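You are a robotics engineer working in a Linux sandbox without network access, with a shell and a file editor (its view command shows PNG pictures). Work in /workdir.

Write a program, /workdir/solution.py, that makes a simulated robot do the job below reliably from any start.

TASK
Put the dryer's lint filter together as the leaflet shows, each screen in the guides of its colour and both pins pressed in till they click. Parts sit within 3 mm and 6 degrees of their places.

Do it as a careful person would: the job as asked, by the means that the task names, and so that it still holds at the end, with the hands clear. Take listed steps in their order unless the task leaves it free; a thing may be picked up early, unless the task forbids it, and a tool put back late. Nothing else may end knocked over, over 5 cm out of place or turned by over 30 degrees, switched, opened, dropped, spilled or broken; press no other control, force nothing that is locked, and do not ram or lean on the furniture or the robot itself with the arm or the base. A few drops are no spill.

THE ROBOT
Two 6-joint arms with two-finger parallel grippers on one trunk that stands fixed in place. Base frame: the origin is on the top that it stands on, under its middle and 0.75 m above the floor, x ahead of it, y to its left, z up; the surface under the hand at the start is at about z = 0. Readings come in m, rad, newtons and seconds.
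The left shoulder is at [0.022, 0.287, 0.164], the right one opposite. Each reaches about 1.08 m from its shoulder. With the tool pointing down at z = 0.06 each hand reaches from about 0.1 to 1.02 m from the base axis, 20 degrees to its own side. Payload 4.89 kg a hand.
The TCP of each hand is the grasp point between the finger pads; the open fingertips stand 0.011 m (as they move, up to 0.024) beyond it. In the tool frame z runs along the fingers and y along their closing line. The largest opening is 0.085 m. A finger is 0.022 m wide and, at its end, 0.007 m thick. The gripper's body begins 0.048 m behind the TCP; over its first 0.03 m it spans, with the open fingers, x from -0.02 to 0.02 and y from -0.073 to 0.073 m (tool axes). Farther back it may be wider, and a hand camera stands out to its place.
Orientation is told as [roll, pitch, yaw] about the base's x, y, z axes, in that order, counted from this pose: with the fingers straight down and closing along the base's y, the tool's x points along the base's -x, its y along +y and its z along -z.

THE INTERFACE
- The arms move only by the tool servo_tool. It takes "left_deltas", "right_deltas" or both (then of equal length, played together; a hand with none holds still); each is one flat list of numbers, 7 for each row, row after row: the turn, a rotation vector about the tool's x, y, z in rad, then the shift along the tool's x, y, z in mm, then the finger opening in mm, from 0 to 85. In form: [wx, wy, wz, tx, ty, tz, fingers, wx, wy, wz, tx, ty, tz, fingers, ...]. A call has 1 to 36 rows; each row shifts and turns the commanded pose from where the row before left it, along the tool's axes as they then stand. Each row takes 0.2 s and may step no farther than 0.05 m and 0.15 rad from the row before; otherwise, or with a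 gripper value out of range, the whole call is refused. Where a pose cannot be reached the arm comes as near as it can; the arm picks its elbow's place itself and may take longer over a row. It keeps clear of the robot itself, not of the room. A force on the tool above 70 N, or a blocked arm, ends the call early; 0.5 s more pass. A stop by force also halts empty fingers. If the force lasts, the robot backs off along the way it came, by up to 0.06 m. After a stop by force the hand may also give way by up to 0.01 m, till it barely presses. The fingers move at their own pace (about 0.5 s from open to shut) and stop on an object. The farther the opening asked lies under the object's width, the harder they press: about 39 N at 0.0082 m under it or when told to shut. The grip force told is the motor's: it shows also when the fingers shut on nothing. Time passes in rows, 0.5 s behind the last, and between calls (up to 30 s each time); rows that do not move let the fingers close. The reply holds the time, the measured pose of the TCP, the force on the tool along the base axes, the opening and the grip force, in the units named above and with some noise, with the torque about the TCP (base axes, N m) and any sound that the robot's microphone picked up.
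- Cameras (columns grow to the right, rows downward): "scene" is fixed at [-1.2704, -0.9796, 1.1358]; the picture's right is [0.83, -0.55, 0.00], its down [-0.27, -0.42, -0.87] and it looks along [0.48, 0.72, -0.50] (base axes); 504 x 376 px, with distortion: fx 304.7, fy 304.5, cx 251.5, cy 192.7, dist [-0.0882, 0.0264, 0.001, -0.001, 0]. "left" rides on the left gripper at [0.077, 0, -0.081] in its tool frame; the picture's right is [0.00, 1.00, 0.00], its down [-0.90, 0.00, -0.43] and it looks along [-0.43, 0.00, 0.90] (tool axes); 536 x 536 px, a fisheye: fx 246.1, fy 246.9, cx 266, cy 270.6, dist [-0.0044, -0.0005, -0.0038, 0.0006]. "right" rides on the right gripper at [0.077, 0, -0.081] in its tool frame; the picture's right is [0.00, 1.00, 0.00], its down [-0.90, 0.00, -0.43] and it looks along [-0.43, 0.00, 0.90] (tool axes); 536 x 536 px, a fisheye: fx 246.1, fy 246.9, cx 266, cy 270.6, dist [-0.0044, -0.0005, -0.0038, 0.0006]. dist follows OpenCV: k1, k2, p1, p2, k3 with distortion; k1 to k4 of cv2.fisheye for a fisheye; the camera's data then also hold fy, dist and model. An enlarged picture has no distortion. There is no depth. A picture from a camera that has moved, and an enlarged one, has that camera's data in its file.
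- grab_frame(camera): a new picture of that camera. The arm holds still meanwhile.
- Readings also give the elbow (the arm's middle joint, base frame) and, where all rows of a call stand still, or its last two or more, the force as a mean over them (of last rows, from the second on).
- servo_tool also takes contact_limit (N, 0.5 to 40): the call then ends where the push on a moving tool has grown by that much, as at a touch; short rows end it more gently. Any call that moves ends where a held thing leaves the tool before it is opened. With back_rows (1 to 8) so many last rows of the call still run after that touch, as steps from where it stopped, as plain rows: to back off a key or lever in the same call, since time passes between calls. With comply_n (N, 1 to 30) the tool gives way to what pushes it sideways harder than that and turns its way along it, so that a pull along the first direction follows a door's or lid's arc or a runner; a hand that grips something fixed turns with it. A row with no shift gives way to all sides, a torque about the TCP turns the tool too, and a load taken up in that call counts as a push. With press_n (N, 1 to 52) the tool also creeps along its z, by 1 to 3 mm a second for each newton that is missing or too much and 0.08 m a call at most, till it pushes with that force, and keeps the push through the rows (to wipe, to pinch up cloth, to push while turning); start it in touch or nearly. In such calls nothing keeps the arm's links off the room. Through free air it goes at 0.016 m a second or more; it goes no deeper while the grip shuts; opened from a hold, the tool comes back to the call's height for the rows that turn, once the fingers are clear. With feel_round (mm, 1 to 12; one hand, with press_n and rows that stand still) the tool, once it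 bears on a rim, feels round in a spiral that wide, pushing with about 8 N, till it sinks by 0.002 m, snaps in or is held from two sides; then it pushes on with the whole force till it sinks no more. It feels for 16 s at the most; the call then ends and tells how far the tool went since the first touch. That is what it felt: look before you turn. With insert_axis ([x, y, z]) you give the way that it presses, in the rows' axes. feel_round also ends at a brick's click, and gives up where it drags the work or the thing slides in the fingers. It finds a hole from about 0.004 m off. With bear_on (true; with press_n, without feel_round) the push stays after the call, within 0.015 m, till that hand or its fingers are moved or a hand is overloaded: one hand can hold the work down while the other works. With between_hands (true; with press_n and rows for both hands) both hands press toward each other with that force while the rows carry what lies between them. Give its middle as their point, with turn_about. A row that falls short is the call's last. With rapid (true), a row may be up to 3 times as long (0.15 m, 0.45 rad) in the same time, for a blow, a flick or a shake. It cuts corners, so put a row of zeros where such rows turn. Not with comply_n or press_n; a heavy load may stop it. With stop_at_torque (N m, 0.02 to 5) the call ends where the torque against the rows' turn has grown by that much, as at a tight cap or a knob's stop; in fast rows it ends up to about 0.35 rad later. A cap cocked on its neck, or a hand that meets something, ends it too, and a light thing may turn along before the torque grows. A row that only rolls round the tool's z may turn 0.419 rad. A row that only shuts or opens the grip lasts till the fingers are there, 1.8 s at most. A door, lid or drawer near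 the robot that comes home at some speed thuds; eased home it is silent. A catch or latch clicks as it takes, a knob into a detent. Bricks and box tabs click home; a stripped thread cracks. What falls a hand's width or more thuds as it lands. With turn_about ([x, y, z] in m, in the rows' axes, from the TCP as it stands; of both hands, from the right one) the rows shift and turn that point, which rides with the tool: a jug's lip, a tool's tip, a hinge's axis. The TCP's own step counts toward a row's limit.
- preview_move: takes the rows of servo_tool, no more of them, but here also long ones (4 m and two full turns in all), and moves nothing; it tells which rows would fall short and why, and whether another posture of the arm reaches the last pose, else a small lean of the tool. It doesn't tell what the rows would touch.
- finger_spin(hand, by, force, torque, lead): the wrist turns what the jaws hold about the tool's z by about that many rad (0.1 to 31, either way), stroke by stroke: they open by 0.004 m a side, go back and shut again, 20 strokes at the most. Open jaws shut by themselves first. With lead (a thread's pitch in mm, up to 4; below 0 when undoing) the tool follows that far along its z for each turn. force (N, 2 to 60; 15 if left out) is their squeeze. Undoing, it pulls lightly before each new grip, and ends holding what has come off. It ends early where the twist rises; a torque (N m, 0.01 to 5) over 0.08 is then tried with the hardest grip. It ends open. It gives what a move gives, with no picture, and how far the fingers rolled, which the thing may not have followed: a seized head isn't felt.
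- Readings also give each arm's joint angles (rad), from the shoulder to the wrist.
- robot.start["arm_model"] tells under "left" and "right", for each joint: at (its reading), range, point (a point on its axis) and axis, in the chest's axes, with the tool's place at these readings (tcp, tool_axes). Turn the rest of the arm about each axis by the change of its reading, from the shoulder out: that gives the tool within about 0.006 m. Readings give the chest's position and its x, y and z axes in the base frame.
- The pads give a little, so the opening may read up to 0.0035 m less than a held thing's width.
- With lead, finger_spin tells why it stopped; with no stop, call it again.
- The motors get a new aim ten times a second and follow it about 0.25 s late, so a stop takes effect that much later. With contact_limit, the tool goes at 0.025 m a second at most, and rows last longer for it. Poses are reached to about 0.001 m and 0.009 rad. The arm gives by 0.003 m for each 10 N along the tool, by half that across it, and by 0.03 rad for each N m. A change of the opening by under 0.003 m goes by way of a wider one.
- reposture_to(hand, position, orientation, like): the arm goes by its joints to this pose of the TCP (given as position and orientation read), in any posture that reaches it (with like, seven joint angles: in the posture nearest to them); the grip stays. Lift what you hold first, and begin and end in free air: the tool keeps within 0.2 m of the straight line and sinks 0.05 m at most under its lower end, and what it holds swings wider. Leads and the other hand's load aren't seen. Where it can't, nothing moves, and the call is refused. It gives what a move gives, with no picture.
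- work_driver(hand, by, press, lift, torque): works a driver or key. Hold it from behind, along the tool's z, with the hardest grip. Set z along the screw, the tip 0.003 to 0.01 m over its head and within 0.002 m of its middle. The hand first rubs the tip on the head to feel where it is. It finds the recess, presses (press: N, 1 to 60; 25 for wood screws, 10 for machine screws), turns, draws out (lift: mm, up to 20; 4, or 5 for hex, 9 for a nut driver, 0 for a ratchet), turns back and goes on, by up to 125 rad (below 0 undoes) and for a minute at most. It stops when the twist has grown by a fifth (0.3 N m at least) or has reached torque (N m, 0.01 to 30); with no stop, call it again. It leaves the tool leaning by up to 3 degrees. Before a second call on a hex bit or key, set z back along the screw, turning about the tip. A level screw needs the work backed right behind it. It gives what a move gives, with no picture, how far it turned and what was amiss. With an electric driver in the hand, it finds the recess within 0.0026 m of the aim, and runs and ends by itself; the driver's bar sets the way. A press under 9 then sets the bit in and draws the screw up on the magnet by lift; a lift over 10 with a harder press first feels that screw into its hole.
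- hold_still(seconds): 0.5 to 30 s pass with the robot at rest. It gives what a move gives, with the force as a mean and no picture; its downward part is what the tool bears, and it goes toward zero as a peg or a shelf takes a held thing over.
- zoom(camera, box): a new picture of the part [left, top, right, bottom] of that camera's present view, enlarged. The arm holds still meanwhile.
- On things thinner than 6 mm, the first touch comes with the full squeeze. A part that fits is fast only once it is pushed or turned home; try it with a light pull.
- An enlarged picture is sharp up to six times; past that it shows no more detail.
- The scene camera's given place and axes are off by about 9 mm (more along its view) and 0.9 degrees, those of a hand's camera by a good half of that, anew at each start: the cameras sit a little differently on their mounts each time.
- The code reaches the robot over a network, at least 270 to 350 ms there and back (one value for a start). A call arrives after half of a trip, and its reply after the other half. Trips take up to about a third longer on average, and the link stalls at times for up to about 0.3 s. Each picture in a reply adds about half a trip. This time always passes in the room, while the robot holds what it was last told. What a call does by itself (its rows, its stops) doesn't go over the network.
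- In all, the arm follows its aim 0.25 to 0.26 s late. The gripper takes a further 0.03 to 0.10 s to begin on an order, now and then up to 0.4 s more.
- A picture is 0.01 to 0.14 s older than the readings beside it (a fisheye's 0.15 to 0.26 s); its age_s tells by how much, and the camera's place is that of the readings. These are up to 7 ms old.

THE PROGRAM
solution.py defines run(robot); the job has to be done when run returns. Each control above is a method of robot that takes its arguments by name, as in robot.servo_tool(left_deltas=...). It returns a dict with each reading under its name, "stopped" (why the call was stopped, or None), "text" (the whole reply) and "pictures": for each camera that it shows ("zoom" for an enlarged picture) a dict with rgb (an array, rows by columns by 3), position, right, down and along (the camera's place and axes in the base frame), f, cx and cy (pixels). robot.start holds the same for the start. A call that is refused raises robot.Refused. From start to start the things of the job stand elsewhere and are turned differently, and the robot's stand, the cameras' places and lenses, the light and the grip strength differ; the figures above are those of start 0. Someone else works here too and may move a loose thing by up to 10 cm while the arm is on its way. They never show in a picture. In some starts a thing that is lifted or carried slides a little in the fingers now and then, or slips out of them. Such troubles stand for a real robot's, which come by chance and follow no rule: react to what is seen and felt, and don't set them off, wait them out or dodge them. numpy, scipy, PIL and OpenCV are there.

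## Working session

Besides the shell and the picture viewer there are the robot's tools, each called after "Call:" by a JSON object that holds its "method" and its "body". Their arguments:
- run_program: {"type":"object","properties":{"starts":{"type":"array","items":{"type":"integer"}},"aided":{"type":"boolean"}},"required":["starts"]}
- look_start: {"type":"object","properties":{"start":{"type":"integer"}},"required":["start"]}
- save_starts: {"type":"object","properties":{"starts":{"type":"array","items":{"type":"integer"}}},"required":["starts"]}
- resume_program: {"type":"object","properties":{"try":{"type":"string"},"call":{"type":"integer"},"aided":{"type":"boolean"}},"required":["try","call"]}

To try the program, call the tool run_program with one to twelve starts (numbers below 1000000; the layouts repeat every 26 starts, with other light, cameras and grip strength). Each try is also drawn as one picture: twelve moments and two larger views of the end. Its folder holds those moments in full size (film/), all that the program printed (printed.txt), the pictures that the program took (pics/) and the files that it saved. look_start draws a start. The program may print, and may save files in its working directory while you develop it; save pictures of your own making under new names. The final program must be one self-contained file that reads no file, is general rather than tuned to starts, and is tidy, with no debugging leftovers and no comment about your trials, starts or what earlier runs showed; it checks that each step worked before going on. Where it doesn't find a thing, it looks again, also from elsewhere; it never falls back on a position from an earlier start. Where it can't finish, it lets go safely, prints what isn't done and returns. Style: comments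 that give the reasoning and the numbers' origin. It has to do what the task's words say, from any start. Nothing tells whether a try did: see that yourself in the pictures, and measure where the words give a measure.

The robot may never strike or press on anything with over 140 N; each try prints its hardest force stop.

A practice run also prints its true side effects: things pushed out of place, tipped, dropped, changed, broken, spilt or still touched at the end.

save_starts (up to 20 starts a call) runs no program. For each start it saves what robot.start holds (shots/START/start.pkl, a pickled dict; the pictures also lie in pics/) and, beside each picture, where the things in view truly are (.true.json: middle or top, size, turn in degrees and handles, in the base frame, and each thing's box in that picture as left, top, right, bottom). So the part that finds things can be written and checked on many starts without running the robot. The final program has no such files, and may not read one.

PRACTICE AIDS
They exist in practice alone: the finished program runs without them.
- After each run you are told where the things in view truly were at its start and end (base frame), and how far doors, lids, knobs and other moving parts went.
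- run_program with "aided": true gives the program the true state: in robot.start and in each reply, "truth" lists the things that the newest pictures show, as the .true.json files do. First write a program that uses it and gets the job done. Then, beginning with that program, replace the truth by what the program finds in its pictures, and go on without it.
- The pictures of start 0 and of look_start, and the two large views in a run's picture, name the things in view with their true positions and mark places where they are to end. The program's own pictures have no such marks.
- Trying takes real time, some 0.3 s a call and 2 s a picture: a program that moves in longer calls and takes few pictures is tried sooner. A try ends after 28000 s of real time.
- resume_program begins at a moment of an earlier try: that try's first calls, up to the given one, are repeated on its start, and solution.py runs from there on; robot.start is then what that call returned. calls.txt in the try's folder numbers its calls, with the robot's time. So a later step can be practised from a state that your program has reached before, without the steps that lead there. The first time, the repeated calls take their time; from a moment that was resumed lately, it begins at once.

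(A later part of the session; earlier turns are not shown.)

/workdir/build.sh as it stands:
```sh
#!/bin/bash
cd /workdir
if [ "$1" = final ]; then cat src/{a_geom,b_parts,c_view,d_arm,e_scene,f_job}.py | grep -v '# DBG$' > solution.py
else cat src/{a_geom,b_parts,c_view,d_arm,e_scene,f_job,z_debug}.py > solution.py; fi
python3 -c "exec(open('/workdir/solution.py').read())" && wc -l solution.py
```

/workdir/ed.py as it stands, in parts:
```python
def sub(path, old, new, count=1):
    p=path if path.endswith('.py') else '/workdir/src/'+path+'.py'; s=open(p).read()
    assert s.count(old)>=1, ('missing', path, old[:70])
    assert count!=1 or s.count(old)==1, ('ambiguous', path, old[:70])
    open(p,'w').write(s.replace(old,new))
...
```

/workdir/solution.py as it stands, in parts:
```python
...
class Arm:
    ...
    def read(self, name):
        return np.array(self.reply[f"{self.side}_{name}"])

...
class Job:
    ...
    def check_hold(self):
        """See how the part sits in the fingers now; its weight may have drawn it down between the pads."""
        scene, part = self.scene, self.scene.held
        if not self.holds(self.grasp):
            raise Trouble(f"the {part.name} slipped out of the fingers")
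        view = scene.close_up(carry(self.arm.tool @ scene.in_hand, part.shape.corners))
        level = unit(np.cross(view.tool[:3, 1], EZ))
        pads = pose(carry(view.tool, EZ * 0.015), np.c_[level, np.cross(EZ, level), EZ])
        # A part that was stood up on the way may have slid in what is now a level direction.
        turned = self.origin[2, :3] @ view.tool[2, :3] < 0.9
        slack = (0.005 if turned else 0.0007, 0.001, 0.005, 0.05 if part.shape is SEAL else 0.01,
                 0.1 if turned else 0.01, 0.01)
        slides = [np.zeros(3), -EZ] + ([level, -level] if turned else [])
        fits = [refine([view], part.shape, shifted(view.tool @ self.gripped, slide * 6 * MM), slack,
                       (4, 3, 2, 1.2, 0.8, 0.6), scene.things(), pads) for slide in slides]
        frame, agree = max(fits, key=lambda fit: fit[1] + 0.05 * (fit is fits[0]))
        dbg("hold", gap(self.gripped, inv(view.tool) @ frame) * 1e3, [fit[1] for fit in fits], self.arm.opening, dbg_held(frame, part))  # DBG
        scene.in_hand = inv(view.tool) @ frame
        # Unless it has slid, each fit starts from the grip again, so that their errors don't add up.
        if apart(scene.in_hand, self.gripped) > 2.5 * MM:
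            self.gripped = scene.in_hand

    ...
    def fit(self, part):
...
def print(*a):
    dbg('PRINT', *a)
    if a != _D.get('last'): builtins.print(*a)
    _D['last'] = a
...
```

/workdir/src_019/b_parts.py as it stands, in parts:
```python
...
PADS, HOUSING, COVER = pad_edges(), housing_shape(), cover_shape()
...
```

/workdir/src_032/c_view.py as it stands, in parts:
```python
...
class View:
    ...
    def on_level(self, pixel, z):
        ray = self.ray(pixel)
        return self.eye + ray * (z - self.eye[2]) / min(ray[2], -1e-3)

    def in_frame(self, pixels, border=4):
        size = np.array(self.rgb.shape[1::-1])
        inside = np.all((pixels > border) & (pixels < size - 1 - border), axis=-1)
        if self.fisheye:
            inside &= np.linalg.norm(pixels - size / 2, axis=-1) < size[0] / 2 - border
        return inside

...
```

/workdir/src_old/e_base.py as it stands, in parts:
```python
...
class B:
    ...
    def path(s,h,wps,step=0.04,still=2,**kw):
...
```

```bash
cd /workdir && ./build.sh final && awk 'length>120' solution.py; grep -n -i -E "dbg|debug|trial|start [0-9]|earlier run|TODO|XXX|open\(|pickle|truth" solution.py; python3 -m pyflakes solution.py 2>&1 | head; sed -n 1,200p solution.py
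```

```text
1868 solution.py
python3.13: No module named pyflakes
"""Puts the dryer's lint filter together with the right hand, guided by that hand's camera.

The leaflet's order is: two foam blocks, three screens (each in the guides of its colour), the seal
frame, the cover, and two pins that are pressed in till they click.

Things are found by fitting models of their edges to the pictures. Each part is measured from close
by, taken, checked in the fingers, felt down into its seat and looked at there before the next one is
fetched. A part that was moved, has slipped out or doesn't sit is looked for and fitted anew.
"""
import contextlib
import functools
import itertools
import re

import cv2
import numpy as np
from numpy.linalg import inv
from scipy import ndimage
from scipy.spatial import ConvexHull
from scipy.spatial.transform import Rotation

MM = 1e-3
EX, EY, EZ = np.eye(3)


# ---------------------------------------------------------------- poses (4 x 4, metres)

def pose(position=(0, 0, 0), rotation=np.eye(3)):
    out = np.eye(4)
    out[:3, :3], out[:3, 3] = rotation, position
    return out


def turn(vector):
    return Rotation.from_rotvec(np.array(vector, float)).as_matrix()


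def turn_of(rotation):
    return Rotation.from_matrix(np.array(rotation[:3, :3])).as_rotvec()


def carry(frame, points):
    return points @ frame[:3, :3].T + frame[:3, 3]


def unit(vectors):
    return vectors / (np.linalg.norm(vectors, axis=-1, keepdims=True) + 1e-12)


def shifted(frame, step):
    return pose(frame[:3, 3] + step, frame[:3, :3])


def at_height(frame, z):
    return shifted(frame, EZ * (z - frame[2, 3]))


def nudged(frame, step):
    """The frame shifted by step[:3] and turned about its own origin by step[3:] (outer axes)."""
    return pose(frame[:3, 3] + step[:3], turn(step[3:]) @ frame[:3, :3])


def gap(frame, goal):
    """The step that nudges frame onto goal."""
    return np.r_[goal[:3, 3] - frame[:3, 3], turn_of(goal[:3, :3] @ frame[:3, :3].T)]


def apart(frame, other):
    return np.linalg.norm(frame[:3, 3] - other[:3, 3])


def askew(frame, other):
    return np.linalg.norm(gap(frame, other)[3:])


def wrap(angle):
    return (angle + np.pi) % (2 * np.pi) - np.pi


# ---------------------------------------------------------------- shapes

class Shape:
    """A rigid thing as convex solids (they hide what is behind them) and points on its edges.

    The builders take millimetres. An edge point carries the normals of the two faces that meet
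    there and the edge's rounding, so the outline can be worked out for any point of view.
    """

    def __init__(self, colour=None):
        self.colour = colour
        self.solids = []
        self.corners = np.zeros((0, 3))
        self.edges = np.zeros((0, 10))

    def edge(self, point, first, second, rounding=0.0):
        self.edges = np.vstack([self.edges, np.r_[np.asarray(point) * MM, first, second, rounding * MM]])

    def _line(self, start, end, first, second, rounding):
        # A point every 4 mm; the last millimetres are left out because corners are rounded.
        length = np.linalg.norm(end - start)
        count = max(1, int(length / 4))
        for share in (np.arange(count) + 0.5) / count:
            along = rounding + share * (length - 2 * rounding)
            self.edge(start + (end - start) * along / length, first, second, rounding)

    def _box_edges(self, low, high, rounding, top_only, hole_axis=None):
        for run in range(3):
            a, b = (run + 1) % 3, (run + 2) % 3
            for sign_a, sign_b in itertools.product((-1, 1), repeat=2):
                side = sign_a * np.eye(3)[a] + sign_b * np.eye(3)[b]
                if run == hole_axis or (top_only and side[2] <= 0):
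                    continue
                start = np.where(side > 0, high, low)
                end = np.where(np.arange(3) == run, high, start)
                normals = [side * np.eye(3)[k] * (1 if hole_axis in (None, k) else -1) for k in (a, b)]
                self._line(start, end, *normals, rounding)

    def box(self, xs, ys, zs, rounding=0.0, edges="all"):
        low, high = np.sort(np.array([xs, ys, zs], float), axis=1).T
        self.solids.append((np.vstack([np.eye(3), -np.eye(3)]), np.r_[high, -low] * MM))
        self.corners = np.vstack([self.corners, np.array(list(itertools.product(xs, ys, zs))) * MM])
        if edges:
            self._box_edges(low, high, rounding, edges == "top")
        return self

    def ring(self, xs, ys, zs, bars, rounding=0.0, edges="all"):
        """A box with a window through it; bars is the width left on each axis, 0 on the window's."""
        spans, bars = np.array([xs, ys, zs], float), np.array(bars, float)
        for axis in np.flatnonzero(bars):
            for end, sign in ((0, 1), (1, -1)):
                bar = spans.copy()
                bar[axis] = spans[axis, end], spans[axis, end] + sign * bars[axis]
                self.box(*bar, edges=None)
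        low, high = spans.T
        self._box_edges(low, high, rounding, edges == "top")
        self._box_edges(low + bars, high - bars, rounding, edges == "top", int(np.argmin(bars)))
        return self

    def circle(self, x, z, radius, face, rounding=0.0, hole=False):
        for angle in np.linspace(0, 2 * np.pi, max(12, int(3 * radius)), endpoint=False):
            out = turn(EZ * angle) @ EX
            self.edge(np.array([x, 0, z]) + radius * out, face * EZ, -out if hole else out, rounding)
        return self

    def post(self, x, zs, radius, sides=False):
        """An upright cylinder, taken as a prism of 24 faces."""
        angles = np.linspace(0, 2 * np.pi, 24, endpoint=False)
        outs = np.c_[np.cos(angles), np.sin(angles), np.zeros(24)]
        self.solids.append((np.vstack([outs, EZ, -EZ]), np.r_[radius + outs[:, 0] * x, zs[1], -zs[0]] * MM))
        for z in zs:
            self.corners = np.vstack([self.corners, (outs[::2] * radius + [x, 0, z]) * MM])
        if sides:
            for first, second in zip(outs, np.roll(outs, 1, axis=0)):
                for z in np.arange(zs[0] + 3, zs[1] - 2, 2.0):
                    self.edge(unit(first + second) * radius + [x, 0, z], first, second)
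        return self

    def add(self, other, z):
        """Take in another shape with its origin at height z."""
        rise = EZ * z * MM
        self.solids += [(normals, offsets + normals @ rise) for normals, offsets in other.solids]
        self.corners = np.vstack([self.corners, other.corners + rise])
        self.edges = np.vstack([self.edges, other.edges + np.r_[rise, np.zeros(7)]])
        return self

    def extent(self):
        return np.abs(self.corners).max(0)

    def outline(self, eye):
        """Edge points that face the eye: place, direction across the edge, and whether on the silhouette."""
        point, first, second, rounding = np.split(self.edges, [3, 6, 9], axis=1)
        sight = unit(eye - point)
        facing = np.c_[np.sum(first * sight, 1), np.sum(second * sight, 1)] > 0
        rim = facing[:, 0] != facing[:, 1]
        crease = facing.all(1) & (np.sum(first * second, 1) < 0.5)
        across = unit(np.cross(np.cross(first, second), sight))
        across *= np.sign(np.sum(across * (first + second), 1) + 1e-9)[:, None]
        point = point + rounding * (np.where(rim[:, None], across, unit(first + second)) - first - second)
        keep = rim if self.colour else rim | crease
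        return point[keep], across[keep], rim[keep]

    def hides(self, points, eye, margin=0.0):
        """Which points lie behind (or in) the solids grown by margin, seen from the eye."""
        hidden = np.zeros(len(points), bool)
        for normals, offsets in self.solids:
            room = offsets[:, None] + margin - normals @ points.T
            rate = normals @ (eye - points).T
            share = room / np.where(np.abs(rate) < 1e-9, 1e-9, rate)
            enter = np.where(rate <= -1e-9, share, 0).max(0)
            leave = np.where(rate > -1e-9, share, 1).min(0)
            hidden |= np.maximum(enter, 0) < np.minimum(leave, 1)
        return hidden

    def distance(self, points):
        """How far each point is outside the nearest solid (a lower bound; below 0 inside)."""
        return np.min([(normals @ points.T - offsets[:, None]).max(0) for normals, offsets in self.solids], axis=0)


# ---------------------------------------------------------------- the hand and the parts
```

```bash
cd /workdir && grep -v '# DBG$' src/c_view.py; cat map_foam.txt | cut -c1-120
```

```text
# ---------------------------------------------------------------- pictures

# Added to brightness before contrasts are taken, so that the grain of dark places isn't an edge.
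DARK = 12


class View:
    """One picture with the camera's pose. mount is the correction of the camera's told pose."""

    def __init__(self, picture, mount, opening=None):
        self.picture, self.mount = picture, mount
        self.rgb = np.asarray(picture["rgb"], np.float32)
        axes = np.array([picture["right"], picture["down"], picture["along"]], float).T
        self.told = pose(picture["position"], turn(turn_of(axes)))
        self.tool = self.told @ inv(CAMERA)
        self.fingers = None if opening is None else gripper(round(opening, 3))
        self.focal = np.array([picture["f"], picture.get("fy", picture["f"])], float)
        self.centre = np.array([picture["cx"], picture["cy"]], float)
        self.fisheye = picture.get("model") == "fisheye"
        self._layers, self._nearest, self._fields = {}, {}, {}

    @property
    def camera(self):
        return self.told @ self.mount

    @property
    def eye(self):
        return self.camera[:3, 3]

    def project(self, points):
        local = carry(inv(self.camera), points)
        if not self.fisheye:
            return local[..., :2] / np.maximum(local[..., 2:], 1e-4) * self.focal + self.centre
        off_axis = np.linalg.norm(local[..., :2], axis=-1, keepdims=True) + 1e-12
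        angle = np.arctan2(off_axis, local[..., 2:])
        angle = angle * np.polyval(np.r_[self.picture["dist"][::-1], 1], np.minimum(angle, 1.5) ** 2)
        return local[..., :2] / off_axis * angle * self.focal + self.centre

    def ray(self, pixels):
        plane = (np.asarray(pixels, float) - self.centre) / self.focal
        if self.fisheye:
            bent = np.linalg.norm(plane, axis=-1, keepdims=True) + 1e-12
            plane = plane / bent * np.tan(bent / np.polyval(np.r_[self.picture["dist"][::-1], 1], bent ** 2))
        return unit(np.concatenate([plane, np.ones_like(plane[..., :1])], -1)) @ self.camera[:3, :3].T

    def on_level(self, pixel, z):
        ray = self.ray(pixel)
        return self.eye + ray * (z - self.eye[2]) / min(ray[2], -1e-3)

    def in_frame(self, pixels, border=4):
        size = np.array(self.rgb.shape[1::-1])
        inside = np.all((pixels > border) & (pixels < size - 1 - border), axis=-1)
        if self.fisheye:
            inside &= np.linalg.norm(pixels - size / 2, axis=-1) < size[0] / 2 - border
        return inside

    def shows(self, points, others=()):
        """Which points are in the frame and hidden neither by the fingers nor by (shape, pose) in others."""
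        seen = self.in_frame(self.project(points))
        if self.fingers is not None:
            others = [*others, (self.fingers, self.tool)]
        for shape, frame in others:
            back = inv(frame)
            seen &= ~shape.hides(carry(back, points), carry(back, self.eye), 0.8 * MM)
        return seen

    def layer(self, colour=None):
        """The picture with its grain smoothed, or each pixel's likeness to a colour."""
        if colour not in self._layers:
            smooth = cv2.GaussianBlur(self.rgb, (0, 0), 0.8)
            if colour == "black":
                smooth = -np.log(smooth[..., :2].mean(2) + DARK)
            elif colour:
                smooth = likeness(smooth, colour)
            self._layers[colour] = smooth
        return self._layers[colour]

    def way_to(self, colour, points):
        """For each point, the shortest step that puts it on the colour in this picture."""
        if colour not in self._nearest:
            self._nearest[colour] = ndimage.distance_transform_edt(self.layer(colour) < 0.4, return_indices=True)
        distance, source = self._nearest[colour]
        pixels = np.clip(np.rint(self.project(points)), 0, len(distance) - 1).astype(int)
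        at = pixels[..., 1], pixels[..., 0]
        ray, sight = self.ray(np.stack([source[1][at], source[0][at]], -1)), points - self.eye
        return (ray * np.sum(ray * sight, -1, keepdims=True) - sight) * (distance[at] > 0)[..., None]

    def support(self, points, directions, blur):
        """From -1 to 1 for each point: whether the picture has an edge there that runs along its direction."""
        if blur not in self._fields:
            self._fields[blur] = edge_field(cv2.GaussianBlur(self.layer(), (0, 0), blur), 0.2 * blur)
        pixels = self.project(points)
        tangent = unit(self.project(points + directions * MM) - pixels)
        columns, rows = np.moveaxis(np.clip(np.rint(pixels), 0, len(self.rgb) - 1).astype(int), -1, 0)
        return (self._fields[blur][rows, columns] * (tangent @ [-1j, -1]) ** 2).real * self.in_frame(pixels)

    def sample(self, layer, pixels):
        flat = np.clip(pixels, -1e4, 1e4).astype(np.float32)
        return cv2.remap(layer, flat[..., 0], flat[..., 1], cv2.INTER_LINEAR, borderMode=cv2.BORDER_REPLICATE)


def likeness(rgb, colour):
    """0 to 1 for each pixel: how well its hue and saturation fit the colour."""
    # The counter is grey, so the pale pixels tell the camera's colour cast.
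    some = rgb[::6, ::6].reshape(-1, 3)
    pale = some[(some.min(1) > 0.68 * some.max(1)) & (some.min(1) > 35) & (some.max(1) < 240)]
    if len(pale) > 100:
        rgb = rgb / np.median(pale / pale.mean(1, keepdims=True), axis=0)
    hue, saturation, value = cv2.split(cv2.cvtColor(rgb.astype(np.float32), cv2.COLOR_RGB2HSV))
    middle, spread, least = COLOURS[colour]
    off = np.abs((hue - middle + 180) % 360 - 180)
    return (np.clip((spread - off) / 6 + 0.5, 0, 1) * np.clip((saturation - least) / 0.25 + 0.5, 0, 1)
            * np.clip((saturation * value - 4) / 6, 0, 1))


# ---------------------------------------------------------------- fitting shapes to pictures

# Slack for refine: a thing known to stand level at its height, and one that may lie anyhow.
LEVEL = (0.01, 0.01, 1e-6, 1e-5, 1e-5, 0.1)
LOOSE = (0.01, 0.01, 0.01, 0.15, 0.15, 0.15)
# Till the camera is calibrated, a level thing may seem to hover or lean a little.
NEARLY_LEVEL = (0.01, 0.01, 0.002, 0.01, 0.01, 0.1)
# The random searches share one sequence, so that a search that is repeated tries other poses.
RANDOM = np.random.default_rng(0)


def match_edges(view, shape, frame, reach, others=()):
    """Look for each visible edge point of the shape within reach (m) across its edge.

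    Gives the points, the directions searched, the offsets found (m), their weights (0: no edge
    there) and the size of a pixel at each point (m).
    """
    eye = carry(inv(frame), view.eye)
    points, across, _ = shape.outline(eye)
    # A coloured edge needs another colour behind it, so its line of sight is tested further on too.
    tested = eye + 2 * (points + across * 0.5 * MM - eye) if shape.colour else points
    # The solids are shrunk by the edges' rounding so that an edge doesn't hide itself.
    free = ~shape.hides(tested, eye, -0.3 * shape.edges[:, 9].max() - 0.25 * MM)
    points, across = carry(frame, points[free]), across[free] @ frame[:3, :3].T
    seen = view.shows(points, others)
    points, across = points[seen], across[seen]
    if len(points) == 0:
        return points, across, np.zeros(0), np.zeros(0), np.zeros(0)
    along = np.cross(across, unit(view.eye - points))
    pixels = view.project(points)
    tangent = unit(view.project(points + along * 1e-4) - pixels)
    step = (view.project(points + across * 1e-4) - pixels) / 1e-4
    step -= tangent * np.sum(step * tangent, 1, keepdims=True)
    grain = 1 / np.linalg.norm(step, axis=1)
    span = np.clip(reach / grain, 2.0, 60.0)
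    offsets = np.arange(-np.ceil(span.max()) - 3, np.ceil(span.max()) + 3.1, 0.5)
    line = pixels[:, None] + unit(step)[:, None] * offsets[:, None]

    def profile(colour):
        return sum(view.sample(view.layer(colour), line + k * tangent[:, None]) for k in (-1.5, 0, 1.5)) / 3

    shade = profile(None)
    shade /= shade.mean(1, keepdims=True) + DARK
    slope = np.sqrt(np.mean((shade[:, 3:-7] - shade[:, 7:-3]) ** 2, axis=2)) / 2
    if shape.colour:
        # Of a coloured part only those steps count across which its colour fades outward.
        tint = profile(shape.colour)
        slope *= np.clip(3 * (tint[:, :-10] - tint[:, 10:]) - 0.2, 0, 1)
    offsets = offsets[5:-5]
    middle = slope[:, 1:-1]
    peaks = (middle >= slope[:, :-2]) & (middle > slope[:, 2:]) & (np.abs(offsets[1:-1]) <= span[:, None])
    faint = 0.012 if shape.colour is None else 0.025
    merit = peaks * middle / (middle + 4 * faint) * np.exp(-(offsets[1:-1] / span[:, None]) ** 2)
    best = merit.argmax(1) + 1
    before, top, after = (slope[np.arange(len(best)), best + k] for k in (-1, 0, 1))
    found = offsets[best] + 0.25 * np.clip((after - before) / (2 * top - before - after + 1e-9), -1, 1)
    weight = np.where(merit.max(1) > 0, np.clip(top / faint - 1, 0, 1), 0)
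    return points, across, found * grain, weight, grain


def edge_equations(match, centre, reach):
    """Weighted linear equations for a step of the shape about centre, and which points already agree."""
    points, across, offset, weight, grain = match
    noise = np.hypot(0.5 * grain, 0.15 * MM)
    trust = np.sqrt(weight / (1 + (offset / np.maximum(0.5 * reach, 1.5 * noise)) ** 2)) / noise
    rows = np.c_[across, np.cross(points - centre, across)] * trust[:, None]
    return rows, offset * trust, (weight > 0.3) & (np.abs(offset) < 3 * noise)


def refine(views, shape, frame, slack, reaches=(3, 2, 1.2, 0.8, 0.8), others=(), pivot=None):
    """Fit the shape's pose to the views. Gives it with the share of edge points that agree.

    slack is how far the pose may be expected to change: 3 shifts (m) along and 3 turns (rad) about
    the axes of pivot, or else the base's axes through the shape. reaches (mm) is the search width
    of each round.
    """
    pivot = pose(frame[:3, 3]) if pivot is None else pivot
    # Neighbouring edge points err together, so the prior counts as much as 16 of them.
    stiff = 4 / np.asarray(slack, float)
    start, change, agree = inv(pivot) @ frame, np.eye(4), np.zeros(1)
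    for reach in np.array(reaches) * MM:
        parts = [edge_equations(match_edges(view, shape, frame, reach, others), (pivot @ change)[:3, 3], reach)
                 for view in views]
        rows, sides, agree = (np.concatenate(column) for column in zip(*parts))
        if len(agree) < 12:
            return frame, 0.0
        rows = np.vstack([rows @ np.kron(np.eye(2), pivot[:3, :3]), np.diag(stiff)])
        change = nudged(change, np.linalg.lstsq(rows, np.r_[sides, stiff * gap(change, np.eye(4))], rcond=None)[0])
        frame = pivot @ change @ start
    return frame, float(agree.mean())


def track(view, shape, frame, slack, others):
    """Like refine, from several starts: the housing's many parallel edges can each pass for their neighbour."""
    fits = [refine([view], shape, frame, slack, (1.2, 0.8, 0.6, 0.6), others)]
    fits += [refine([view], shape, frame @ pose([x * MM, y * MM, 0]), slack, (4, 2.5, 1.5, 1, 0.6, 0.6), others)
             for x, y in ((0, 0), (3, 3), (-3, 3), (3, -3), (-3, -3))]
    return max(fits, key=lambda fit: fit[1])


def edge_field(rgb, faint):
    """Each pixel's edge as a complex number: up to 1 in size, at twice the angle of its slope.

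    With the angle doubled, light-dark and dark-light agree, and clutter sums to nothing.
    """
    shade = np.log(rgb + DARK)
    slope = cv2.Sobel(shade, cv2.CV_32F, 1, 0) + 1j * cv2.Sobel(shade, cv2.CV_32F, 0, 1)
    return np.mean(slope ** 2, 2) / (np.mean(np.abs(slope) ** 2, 2) + faint ** 2)


def distinct(frames, distance, count):
    """The first count frames that lie at least distance from those before them."""
    kept = []
    for frame in frames:
        if len(kept) < count and all(apart(frame, other) > distance for other in kept):
            kept.append(frame)
    return kept


def sweep(view, shape, z, top, centre, radius, cell=2 * MM, count=4):
    """Likeliest level poses (origin at height z) of a shape, by the edges on its level top (own frame)."""
    size = np.linalg.norm(shape.corners[:, :2], axis=1).max()
    half, kernel = int((radius + size) / cell) + 2, int(size / cell) + 2
    steps = np.arange(-half, half + 1) * cell
    grid = np.stack([*np.meshgrid(centre[0] + steps, centre[1] + steps), np.full((len(steps),) * 2, z + top)], -1)
    pixels = view.project(grid)
    blur = 0.4 * cell * view.focal[0] / max(view.eye[2] - z - top, 0.05)
    field = edge_field(view.sample(cv2.GaussianBlur(view.layer(), (0, 0), blur), pixels), 0.25)
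    field *= view.in_frame(pixels)
    field = np.dstack([field.real, field.imag]).astype(np.float32)
    point, first, second, _ = np.split(shape.edges, [3, 6, 9], axis=1)
    level = (np.abs(point[:, 2] - top) < 1.5 * MM) & ((first + second)[:, 2] > 0.5)
    places, normals = point[level] @ [1, 1j, 0] / cell, (first + second)[level] @ [1, 1j, 0]
    found = []
    for yaw in np.radians(np.arange(0, 180, 2.0)):
        spin = np.exp(1j * yaw)
        at, heading = places * spin + kernel * (1 + 1j), (normals * spin) ** 2
        pattern = np.zeros((2 * kernel + 1, 2 * kernel + 1, 2), np.float32)
        np.add.at(pattern, (np.rint(at.imag).astype(int), np.rint(at.real).astype(int)),
                  np.c_[heading.real, heading.imag])
        score = cv2.matchTemplate(field, pattern, cv2.TM_CCORR) / len(places)
        for _ in range(2):
            _, best, _, (column, row) = cv2.minMaxLoc(score)
            found.append((best, pose(grid[row + kernel, column + kernel] - EZ * top, turn(EZ * yaw))))
            cv2.circle(score, (column, row), int(0.03 / cell), -1, -1)
    return distinct([frame for _, frame in sorted(found, key=lambda item: -item[0])], 0.02, count)


def tumble(views, shape, frame, housing, tries=1500):
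    """The pose near frame, at any slant, whose edges the views support best: a random search that narrows.

    Edges that would lie in the counter or the housing count against it, or it would settle on the housing's own.
    """
    eye = carry(inv(frame), np.mean([view.eye for view in views], axis=0))
    points, across, _ = shape.outline(eye)
    some = RANDOM.permutation(len(points))[:48]
    points, directions = points[some], unit(np.cross(across, eye - points))[some]
    places, turns = frame[None, :3, 3], frame[None, :3, :3]
    for spread in np.geomspace(1, 0.04, 12):
        parents = RANDOM.integers(len(places), size=tries)
        places = places[parents] + RANDOM.normal(0, 0.03 * spread, (tries, 3))
        turns = turn(RANDOM.normal(0, 0.3 * spread, (tries, 3))) @ turns[parents]
        axes = turns.transpose(0, 2, 1)
        marks = places[:, None] + points @ axes
        support = sum(view.support(marks, directions @ axes, round(0.7 + 3 * spread)) for view in views)
        buried = np.all(np.abs(carry(inv(housing), marks)) < HOUSING_BODY, axis=-1) | (marks[..., 2] < -5 * MM)
        best = np.argsort(-np.where(buried, -1, support).sum(1))[:30]
        places, turns = places[best], turns[best]
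    return pose(places[0], turns[0])


def find_leaflet(views, centre):
    """The pose of the leaflet, which faces the robot from behind centre, by a coarse and a fine search; or None."""
    ends = np.pad(np.array(LEAFLET_LINES) * MM, ((0, 0), (0, 0), (1, 0)))
    points = np.concatenate([np.linspace(*line, 7) for line in ends])
    directions = np.repeat(unit(ends[:, 1] - ends[:, 0]), 7, axis=0)
    best, found = 0, pose(centre + 0.22 * EX, LEAFLET_LEAN)
    for span, step, swing in ((0.26, 0.007, 0.15), (0.008, 0.002, 0.03)):
        steps = np.arange(-span, span + MM, step)
        places = found[:3, 3] + np.array(list(itertools.product(steps, steps, [0])))
        for rotation in turn(EZ * np.linspace(-swing, swing, 7)[:, None]) @ found[:3, :3]:
            support = np.mean([view.support(places[:, None] + points @ rotation.T, directions @ rotation.T, 1)
                               for view in views], axis=(0, 2))
            if support.max() > best:
                best, found = support.max(), pose(places[support.argmax()], rotation)
    # Clutter sums to nearly nothing, so it will do if about a third of the lines show.
    return found if best > 0.3 else None


def coloured_places(views, colour, centre, radius):
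    """Clouds of points low over the counter that have the colour in two views or more, the surest first.

    Each comes with the three views that show it best.
    """
    steps = np.arange(-radius, radius, 0.005)
    grid = np.stack(np.meshgrid(centre[0] + steps, centre[1] + steps, np.arange(0.003, 0.09, 0.008)), -1)
    marks = []
    for view in views:
        pixels = view.project(grid.reshape(len(steps), -1, 3))
        marks.append(((view.sample(view.layer(colour), pixels) > 0.3) & view.in_frame(pixels)).reshape(grid.shape[:3]))
    votes = np.sum(marks, axis=0)
    labels, count = ndimage.label(ndimage.binary_dilation(votes >= 2, np.ones((2, 2, 3))))
    clouds = [(labels == label) & (votes >= 2) for label in range(1, count + 1)]
    clouds.sort(key=lambda cloud: -np.sum(4.0 ** np.minimum(votes[cloud], 3)))
    for cloud in clouds[:1 + len(views)]:
        if cloud.sum() > 15:
            support = [-np.sum(4.0 ** votes[cloud & mark]) for mark in marks]
            yield grid[cloud], [views[k] for k in np.argsort(support)[:3]]


def settle(views, shape, cloud, others, tries=192):
    """Rough poses at which a shape lies on its colour in all views, but not on a twin of it in others.

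    Many tries start in the cloud, on any face and at any heading. In each round the points of a try
    that fall beside the colour pull it toward the nearest pixel that has it. Half of the tries must
    rest flat on the counter or a board. The best try of each kind is given.
    """
    point, first, second, rounding = np.split(shape.edges[RANDOM.permutation(len(shape.edges))[:48]], [3, 6, 9], 1)
    marks = point - 0.4 * rounding * (first + second)
    places = cloud[RANDOM.integers(len(cloud), size=tries)]
    turns = (turn(EZ * RANDOM.uniform(0, 2 * np.pi, (tries, 1)))
             @ Rotation.create_group("O").as_matrix()[np.arange(tries) % 24])
    resting = np.arange(tries) < tries // 2
    kinds = np.abs(turns[:, 2]).argmax(1) + 3 * resting
    for reach in np.geomspace(0.03, 0.002, 16):
        arms = marks @ turns.transpose(0, 2, 1)
        lowest = arms[..., 2].min(1)
        places[:, 2] = np.clip(places[:, 2] + lowest, 0, np.where(resting, BOARD, 1)) - lowest
        damping = np.tile(np.r_[1, 1, 1, [np.mean(marks ** 2)] * 3] * 0.5, (tries, 1))
        damping[resting | (reach > 0.015), 3:5] = 1e3
        matrix, sides, misfit = damping[:, None] * np.eye(6), np.zeros((tries, 6, 1)), np.zeros(tries)
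        for view in views:
            pull = view.way_to(shape.colour, places[:, None] + arms)
            size = np.linalg.norm(pull, axis=-1, keepdims=True)
            rows = np.concatenate([unit(pull), np.cross(arms, unit(pull))], -1)
            trust = 1 / (1 + (size / reach) ** 2)
            matrix += rows.transpose(0, 2, 1) @ (rows * trust)
            sides += rows.transpose(0, 2, 1) @ (size * trust)
            misfit -= trust.mean((1, 2))
        step = np.linalg.solve(matrix, sides)[..., 0]
        places, turns = places + step[:, :3], turn(step[:, 3:]) @ turns
    cores = (places[:, None] + 0.5 * arms).reshape(-1, 3)
    for twin in (frame for other, frame in others if other is shape):
        misfit += 10 * (shape.distance(carry(inv(twin), cores)).reshape(tries, -1).min(1) < 0)
    return [pose(places[k], turns[k]) for k in (np.argmin(misfit + 100 * (kinds != kind)) for kind in range(6))]


def best_fit(views, shape, guesses, others=()):
    """The guess that fits the views best once refined, and its merit: the share of edges that agree."""
    found = [(None, 0.0)]
    for guess in guesses:
        frame, agree = refine(views, shape, guess, LOOSE, (8, 6, 4, 3, 2, 1.2, 0.8, 0.8), others)
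        # Of poses that fit alike, one that rests on a face, on the counter or a board, is the likelier.
        tilt = np.arccos(min(1, np.abs(frame[2, :3]).max()))
        raised = np.clip(carry(frame, shape.corners)[:, 2].min() / BOARD - 1.3, 0, 1)
        found.append((frame, agree - 0.15 * tilt - 0.1 * raised))
    return max(found, key=lambda fit: fit[1])


# ---------------------------------------------------------------- the hand camera's mount

def rough_mount(view):
    """The camera's shift on its mount, by trying all within 16 mm (thrice the told error) on the pads."""
    points, across, _ = PADS.outline(CAMERA[:3, 3])
    points, across = carry(view.tool, points), across @ view.tool[:3, :3].T
    steps = np.arange(-16, 16.1, 0.8) * MM
    shifts = np.array(list(itertools.product(steps, steps, steps[::2])))
    along = unit(np.cross(across, view.eye - points))
    support = [view.support(points - (some @ view.told[:3, :3].T)[:, None], along, 2).sum(1)
               for some in np.array_split(shifts, 12)]
    return pose(shifts[np.argmax(np.concatenate(support))])


def fit_mount(mount, pad_views, housing_views):
    """Correct mount, which the views share, in place. housing_views pairs each view with a rough pose.

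    The pads fix the camera's place on the hand, and the housing, standing level on the counter, its
    slant. The housing's place is left free in each view, since it may be moved between them.
    """
    frames = [view.tool for view in pad_views] + [frame for _, frame in housing_views]
    views = pad_views + [view for view, _ in housing_views]
    stiff = 4 / np.array([0.006] * 3 + [0.01] * 3)
    for reach in (3, 3, 2, 2, 1.5, 1.5, 1.2, 1, 1, 0.8, 0.8, 0.8):
        system = [np.c_[np.diag(stiff), stiff * gap(mount, np.eye(4))]]
        for k, view in enumerate(views):
            shape, width = (PADS, 0.5 * reach * MM) if view in pad_views else (HOUSING, reach * MM)
            if shape is HOUSING:
                frames[k] = refine([view], shape, frames[k], LEVEL, [reach])[0]
            rows, sides, _ = edge_equations(match_edges(view, shape, frames[k], width), view.eye, width)
            block = np.c_[-rows @ np.kron(np.eye(2), view.told[:3, :3]), sides]
            if shape is HOUSING:
                free = rows[:, [0, 1, 5]]
                block -= free @ np.linalg.lstsq(free, block, rcond=None)[0]
            system.append(block)
        system = np.vstack(system)
        mount[:] = nudged(mount, np.linalg.lstsq(system[:, :6], system[:, 6], rcond=None)[0])
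```

```bash
cd /workdir && python3 - <<'EOF'
import ast,re,collections
s=open('solution.py').read(); t=ast.parse(s)
use=collections.Counter()
for n in ast.walk(t):
    if isinstance(n,ast.Name) and isinstance(n.ctx,ast.Load): use[n.id]+=1
    if isinstance(n,ast.Attribute) and isinstance(n.ctx,ast.Load): use[n.attr]+=1
for n in ast.walk(t):
    names=[]
    if isinstance(n,(ast.FunctionDef,ast.ClassDef)): names=[n.name]
    if isinstance(n,(ast.Import,ast.ImportFrom)): names=[a.asname or a.name for a in n.names]
    if isinstance(n,ast.Name) and isinstance(n.ctx,ast.Store): names=[n.id]
    if isinstance(n,ast.Attribute) and isinstance(n.ctx,ast.Store): names=[n.attr]
    for x in names:
        if not use[x] and x not in('_','__init__'): print('unused',x,n.lineno)
    if isinstance(n,ast.FunctionDef):
        loads={m.id for m in ast.walk(n) if isinstance(m,ast.Name) and isinstance(m.ctx,ast.Load)}
        for a in n.args.args:
            if a.arg not in loads and a.arg!='self': print('unused arg',n.name,a.arg)
        for m in ast.walk(n):
            if isinstance(m,ast.Name) and isinstance(m.ctx,ast.Store) and m.id not in loads and m.id!='_': print('unused local',n.name,m.id)
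EOF
grep -n "outline(" solution.py
```

```text
unused ConvexHull 19
unused on_level 468
unused local check_hold agree
170:    def outline(self, eye):
556:    points, across, _ = shape.outline(eye)
692:    points, across, _ = shape.outline(eye)
801:    points, across, _ = PADS.outline(CAMERA[:3, 3])
```

```bash
cd /workdir && grep -n -E "outline\(|on_level|ConvexHull" show.py lib.py dr.py sim.py t31.py t37.py t40.py src/z_debug.py; cat > /tmp/e.py <<'EOF'
from ed import *
sub('a_geom','from scipy.spatial import ConvexHull\n','')
sub('a_geom','"""Edge points that face the eye: place, direction across the edge, and whether on the silhouette."""','"""Edge points that face the eye, and the directions across them; of a coloured thing only its silhouette."""')
sub('a_geom','return point[keep], across[keep], rim[keep]','return point[keep], across[keep]')
s=open('src/c_view.py').read().replace('points, across, _ = shape.outline','points, across = shape.outline').replace('points, across, _ = PADS.outline','points, across = PADS.outline')
a=s.index('    def on_level('); b=s.index('    def in_frame(')
open('src/c_view.py','w').write(s[:a]+s[b:])
sub('f_job','frame, agree = max(fits, key=lambda fit: fit[1] + 0.05 * (fit is fits[0]))','frame, _ = max(fits, key=lambda fit: fit[1] + 0.05 * (fit is fits[0]))')
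EOF
python3 -c "import sys; sys.path.insert(0,'.'); exec(open('/tmp/e.py').read())"; ./build.sh final; awk 'length>120' solution.py; ./build.sh; grep -n "^DROPS" solution.py; cat map_foam.txt | cut -c1-120
```

```text
1863 solution.py
1982 solution.py
1961:DROPS = ()
```

Call:
{"method": "run_program", "body": {"starts": [1040,1041,1042,1043,1044,1045,1046,1047,1048,1049,1050,1051]}}

```text
start 1040: the program ran to its end; ended at 767 s after 547 calls; force stops 0; side effects: none; picture: runs/033_start1040/film.png
truly, at the start (base frame, m): filter housing middle [0.186, 0.017, 0.026], turned -55.0 degrees; orange mesh screen middle [0.365, 0.198, 0.039], turned -90.0 degrees; green mesh screen middle [0.365, 0.308, 0.039], turned -90.0 degrees; purple mesh screen middle [0.365, 0.253, 0.039], turned -90.0 degrees; filter foam block middle [0.383, 0.085, 0.03], turned -99.0 degrees; filter foam block middle [0.142, 0.272, 0.03], turned 26.0 degrees; seal frame middle [0.261, -0.254, 0.023], turned -90.0 degrees; filter cover middle [0.391, -0.254, 0.032], turned -90.0 degrees; locking pin middle [0.38, 0.035, 0.02], turned -115.0 degrees; locking pin middle [0.358, 0.152, 0.02], turned 55.0 degrees; lint filter leaflet middle [0.56, 0.018, 0.133], turned -90.0 degrees; lint filter parts board middle [0.31, 0.253, 0.017], turned -90.0 degrees; trolley castor middle [0.307, 0.433, 0.028], turned to 0.0 degrees (shut 0.0, open 360.0); lint filter fittings board middle [0.325, -0.254, 0.01], turned -90.0 degrees; trolley wheel middle [0.302, 0.433, 0.015], turned to 0.0 degrees (shut 0.0, open 360.0); cream trolley middle [0.488, 0.525, 0.382], turned -90.0 degrees
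truly, at the end (base frame, m): filter housing middle [0.186, 0.018, 0.026], turned -55.0 degrees; orange mesh screen middle [0.152, 0.067, 0.038], turned 125.0 degrees; green mesh screen middle [0.186, 0.018, 0.038], turned 125.0 degrees; purple mesh screen middle [0.22, -0.031, 0.038], turned -55.0 degrees; filter foam block middle [0.169, 0.042, 0.037], turned 125.0 degrees; filter foam block middle [0.204, -0.008, 0.037], turned -55.0 degrees; seal frame middle [0.186, 0.019, 0.043], turned -55.0 degrees; filter cover middle [0.186, 0.017, 0.07], turned -55.0 degrees; locking pin middle [0.125, 0.105, 0.049], turned 114.0 degrees; locking pin middle [0.246, -0.069, 0.048], turned 133.0 degrees; lint filter fittings board middle [0.325, -0.254, 0.01], turned -90.0 degrees; lint filter leaflet middle [0.56, 0.018, 0.133], turned -90.0 degrees; top white drawer unit drawer middle [0.169, -0.17, -0.111], slid to 0.0 (shut 0.0, open 0.475); lint filter parts board middle [0.31, 0.253, 0.017], turned -90.0 degrees
truly, parts that move: trolley castor turns from 0 (shut) to 360 (open) degrees: 0 at the start, 0 to 0 on the way, 0 at the end; trolley wheel turns from 0 (shut) to 360 (open) degrees: 0 at the start, 0 to 0 on the way, 0 at the end; top white drawer unit drawer slides from 0 (shut) to 475 (open) mm: 0 at the start, 0 to 0 on the way, 0 at the end; second white drawer unit drawer slides from 0 (shut) to 475 (open) mm: 0 at the start, 0 to 0 on the way, 0 at the end; trolley castor turns from 0 (shut) to 360 (open) degrees: 0 at the start, 0 to 0 on the way, 0 at the end; trolley wheel turns from 0 (shut) to 360 (open) degrees: 0 at the start, 0 to 0 on the way, 0 at the end; trolley castor turns from 0 (shut) to 360 (open) degrees: 0 at the start, 0 to 0 on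 the way, 0 at the end; trolley wheel turns from 0 (shut) to 360 (open) degrees: 0 at the start, 0 to 0 on the way, 0 at the end
the hand didn't arrive (stopped in row 1 (right hand): the held thing left the tool; the commanded pose is now the measured one); looking again
the fingers missed the pin; looking again
the filter is together

start 1041: the program ran to its end; ended at 654 s after 443 calls; force stops 0; side effects: none; picture: runs/033_start1041/film.png
truly, at the start (base frame, m): filter housing middle [0.319, 0.026, 0.026], turned -112.0 degrees; orange mesh screen middle [0.387, 0.202, 0.039], turned -90.0 degrees; green mesh screen middle [0.388, 0.312, 0.039], turned -90.0 degrees; purple mesh screen middle [0.387, 0.257, 0.039], turned -90.0 degrees; filter foam block middle [0.077, 0.161, 0.03], turned 37.0 degrees; filter foam block middle [0.182, 0.058, 0.03], turned -162.0 degrees; seal frame middle [0.25, -0.245, 0.023], turned -91.0 degrees; filter cover middle [0.38, -0.246, 0.032], turned -91.0 degrees; locking pin middle [0.181, 0.312, 0.02], turned -141.0 degrees; locking pin middle [0.277, 0.189, 0.028], turned 37.0 degrees; lint filter leaflet middle [0.56, 0.018, 0.133], turned -90.0 degrees; cream trolley middle [0.488, 0.525, 0.382], turned -90.0 degrees; lint filter parts board middle [0.332, 0.258, 0.017], turned -90.0 degrees; trolley castor middle [0.307, 0.433, 0.028], turned to 0.0 degrees (shut 0.0, open 360.0); trolley wheel middle [0.302, 0.433, 0.015], turned to 0.0 degrees (shut 0.0, open 360.0); lint filter fittings board middle [0.314, -0.245, 0.01], turned -91.0 degrees
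truly, at the end (base frame, m): filter housing middle [0.318, 0.025, 0.026], turned -112.0 degrees; orange mesh screen middle [0.341, 0.081, 0.038], turned 69.0 degrees; green mesh screen middle [0.318, 0.026, 0.038], turned 69.0 degrees; purple mesh screen middle [0.295, -0.03, 0.038], turned 68.0 degrees; filter foam block middle [0.307, -0.002, 0.037], turned -112.0 degrees; filter foam block middle [0.328, 0.053, 0.037], turned 68.0 degrees; seal frame middle [0.318, 0.025, 0.043], turned 68.0 degrees; filter cover middle [0.318, 0.026, 0.07], turned 68.0 degrees; locking pin middle [0.279, -0.073, 0.048], turned -133.0 degrees; locking pin middle [0.357, 0.124, 0.048], turned -75.0 degrees; lint filter fittings board middle [0.314, -0.245, 0.01], turned -91.0 degrees; lint filter leaflet middle [0.56, 0.018, 0.133], turned -90.0 degrees; top white drawer unit drawer middle [0.169, -0.17, -0.111], slid to 0.0 (shut 0.0, open 0.475); lint filter parts board middle [0.332, 0.258, 0.017], turned -90.0 degrees
truly, parts that move: trolley castor turns from 0 (shut) to 360 (open) degrees: 0 at the start, 0 to 0 on the way, 0 at the end; trolley wheel turns from 0 (shut) to 360 (open) degrees: 0 at the start, 0 to 0 on the way, 0 at the end; top white drawer unit drawer slides from 0 (shut) to 475 (open) mm: 0 at the start, 0 to 0 on the way, 0 at the end; second white drawer unit drawer slides from 0 (shut) to 475 (open) mm: 0 at the start, 0 to 0 on the way, 0 at the end; right white cupboard door turns from 0 (shut) to 108 (open) degrees: 0 at the start, 0 to 0 on the way, 0 at the end; trolley wheel turns from 0 (shut) to 360 (open) degrees: 0 at the start, 0 to 0 on the way, 0 at the end; trolley wheel turns from 0 (shut) to 360 (open) degrees: 0 at the start, 0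 to 0 on the way, 0 at the end; third white drawer unit drawer slides from 0 (shut) to 475 (open) mm: 0 at the start, 0 to 0 on the way, 0 at the end
the filter is together

start 1042: the program ran to its end; ended at 764 s after 679 calls; force stops 0; side effects: none; picture: runs/033_start1042/film.png
truly, at the start (base frame, m): filter housing middle [0.227, -0.019, 0.026], turned 167.0 degrees; orange mesh screen middle [0.365, 0.198, 0.039], turned -90.0 degrees; green mesh screen middle [0.365, 0.308, 0.039], turned -90.0 degrees; purple mesh screen middle [0.365, 0.253, 0.039], turned -90.0 degrees; filter foam block middle [0.226, 0.121, 0.03], turned 40.0 degrees; filter foam block middle [0.089, 0.278, 0.03], turned -84.0 degrees; seal frame middle [0.247, -0.259, 0.023], turned -95.0 degrees; filter cover middle [0.376, -0.269, 0.032], turned -95.0 degrees; locking pin middle [0.351, 0.126, 0.02], turned 26.0 degrees; locking pin middle [0.16, 0.215, 0.02], turned -16.0 degrees; lint filter leaflet middle [0.561, 0.007, 0.133], turned -90.0 degrees; lint filter parts board middle [0.31, 0.253, 0.017], turned -90.0 degrees; cream trolley middle [0.488, 0.525, 0.382], turned -90.0 degrees; trolley castor middle [0.307, 0.433, 0.028], turned to 0.0 degrees (shut 0.0, open 360.0); trolley wheel middle [0.302, 0.433, 0.015], turned to 0.0 degrees (shut 0.0, open 360.0); lint filter fittings board middle [0.31, -0.264, 0.01], turned -95.0 degrees
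truly, at the end (base frame, m): filter housing middle [0.223, -0.014, 0.026], turned 168.0 degrees; orange mesh screen middle [0.282, -0.026, 0.038], turned -12.0 degrees; green mesh screen middle [0.223, -0.014, 0.038], turned -12.0 degrees; purple mesh screen middle [0.164, -0.001, 0.038], turned -12.0 degrees; filter foam block middle [0.252, -0.021, 0.037], turned 168.0 degrees; filter foam block middle [0.193, -0.008, 0.037], turned 168.0 degrees; seal frame middle [0.223, -0.013, 0.043], turned -12.0 degrees; filter cover middle [0.223, -0.014, 0.07], turned 168.0 degrees; locking pin middle [0.327, -0.036, 0.048], turned -83.0 degrees; locking pin middle [0.12, 0.007, 0.048], turned 73.0 degrees; lint filter parts board middle [0.31, 0.254, 0.017], turned -90.0 degrees; top white drawer unit drawer middle [0.169, -0.17, -0.111], slid to 0.0 (shut 0.0, open 0.475); lint filter fittings board middle [0.31, -0.264, 0.01], turned -95.0 degrees; lint filter leaflet middle [0.561, 0.007, 0.133], turned -90.0 degrees
truly, parts that move: trolley castor turns from 0 (shut) to 360 (open) degrees: 0 at the start, 0 to 0 on the way, 0 at the end; trolley wheel turns from 0 (shut) to 360 (open) degrees: 0 at the start, 0 to 0 on the way, 0 at the end; top white drawer unit drawer slides from 0 (shut) to 475 (open) mm: 0 at the start, 0 to 0 on the way, 0 at the end; second white drawer unit drawer slides from 0 (shut) to 475 (open) mm: 0 at the start, 0 to 0 on the way, 0 at the end; trolley castor turns from 0 (shut) to 360 (open) degrees: 0 at the start, 0 to 0 on the way, 0 at the end; trolley wheel turns from 0 (shut) to 360 (open) degrees: 0 at the start, 0 to 0 on the way, 0 at the end; trolley castor turns from 0 (shut) to 360 (open) degrees: 0 at the start, 0 to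 0 on the way, 0 at the end; trolley wheel turns from 0 (shut) to 360 (open) degrees: 0 at the start, 0 to 0 on the way, 0 at the end
the filter is together

start 1043: the program ran to its end; ended at 781 s after 632 calls; force stops 0; side effects: none; picture: runs/033_start1043/film.png
truly, at the start (base frame, m): filter housing middle [0.225, -0.029, 0.026], turned -14.0 degrees; orange mesh screen middle [0.365, 0.148, 0.039], turned -90.0 degrees; green mesh screen middle [0.365, 0.258, 0.039], turned -90.0 degrees; purple mesh screen middle [0.365, 0.203, 0.039], turned -90.0 degrees; filter foam block middle [0.502, 0.253, 0.03], turned 72.0 degrees; filter foam block middle [0.155, 0.288, 0.012], turned 131.0 degrees; seal frame middle [0.245, -0.295, 0.023], turned -87.0 degrees; filter cover middle [0.375, -0.288, 0.032], turned -87.0 degrees; locking pin middle [0.425, -0.009, 0.02], turned 26.0 degrees; small spray bottle trigger middle [0.57, 0.769, 0.18], turned to -0.0 degrees (shut 0.0, open 20.0); small spray bottle middle [0.58, 0.74, 0.112], turned -70.0 degrees; cream trolley middle [0.488, 0.475, 0.382], turned -90.0 degrees; lint roller middle [0.34, 0.67, 0.026], turned -6.0 degrees; iron plug middle [0.738, 0.84, 0.18], turned -90.0 degrees; pen pot middle [0.67, 0.66, 0.049], turned -90.0 degrees; trolley castor middle [0.307, 0.567, 0.028], turned to 0.0 degrees (shut 0.0, open 360.0)
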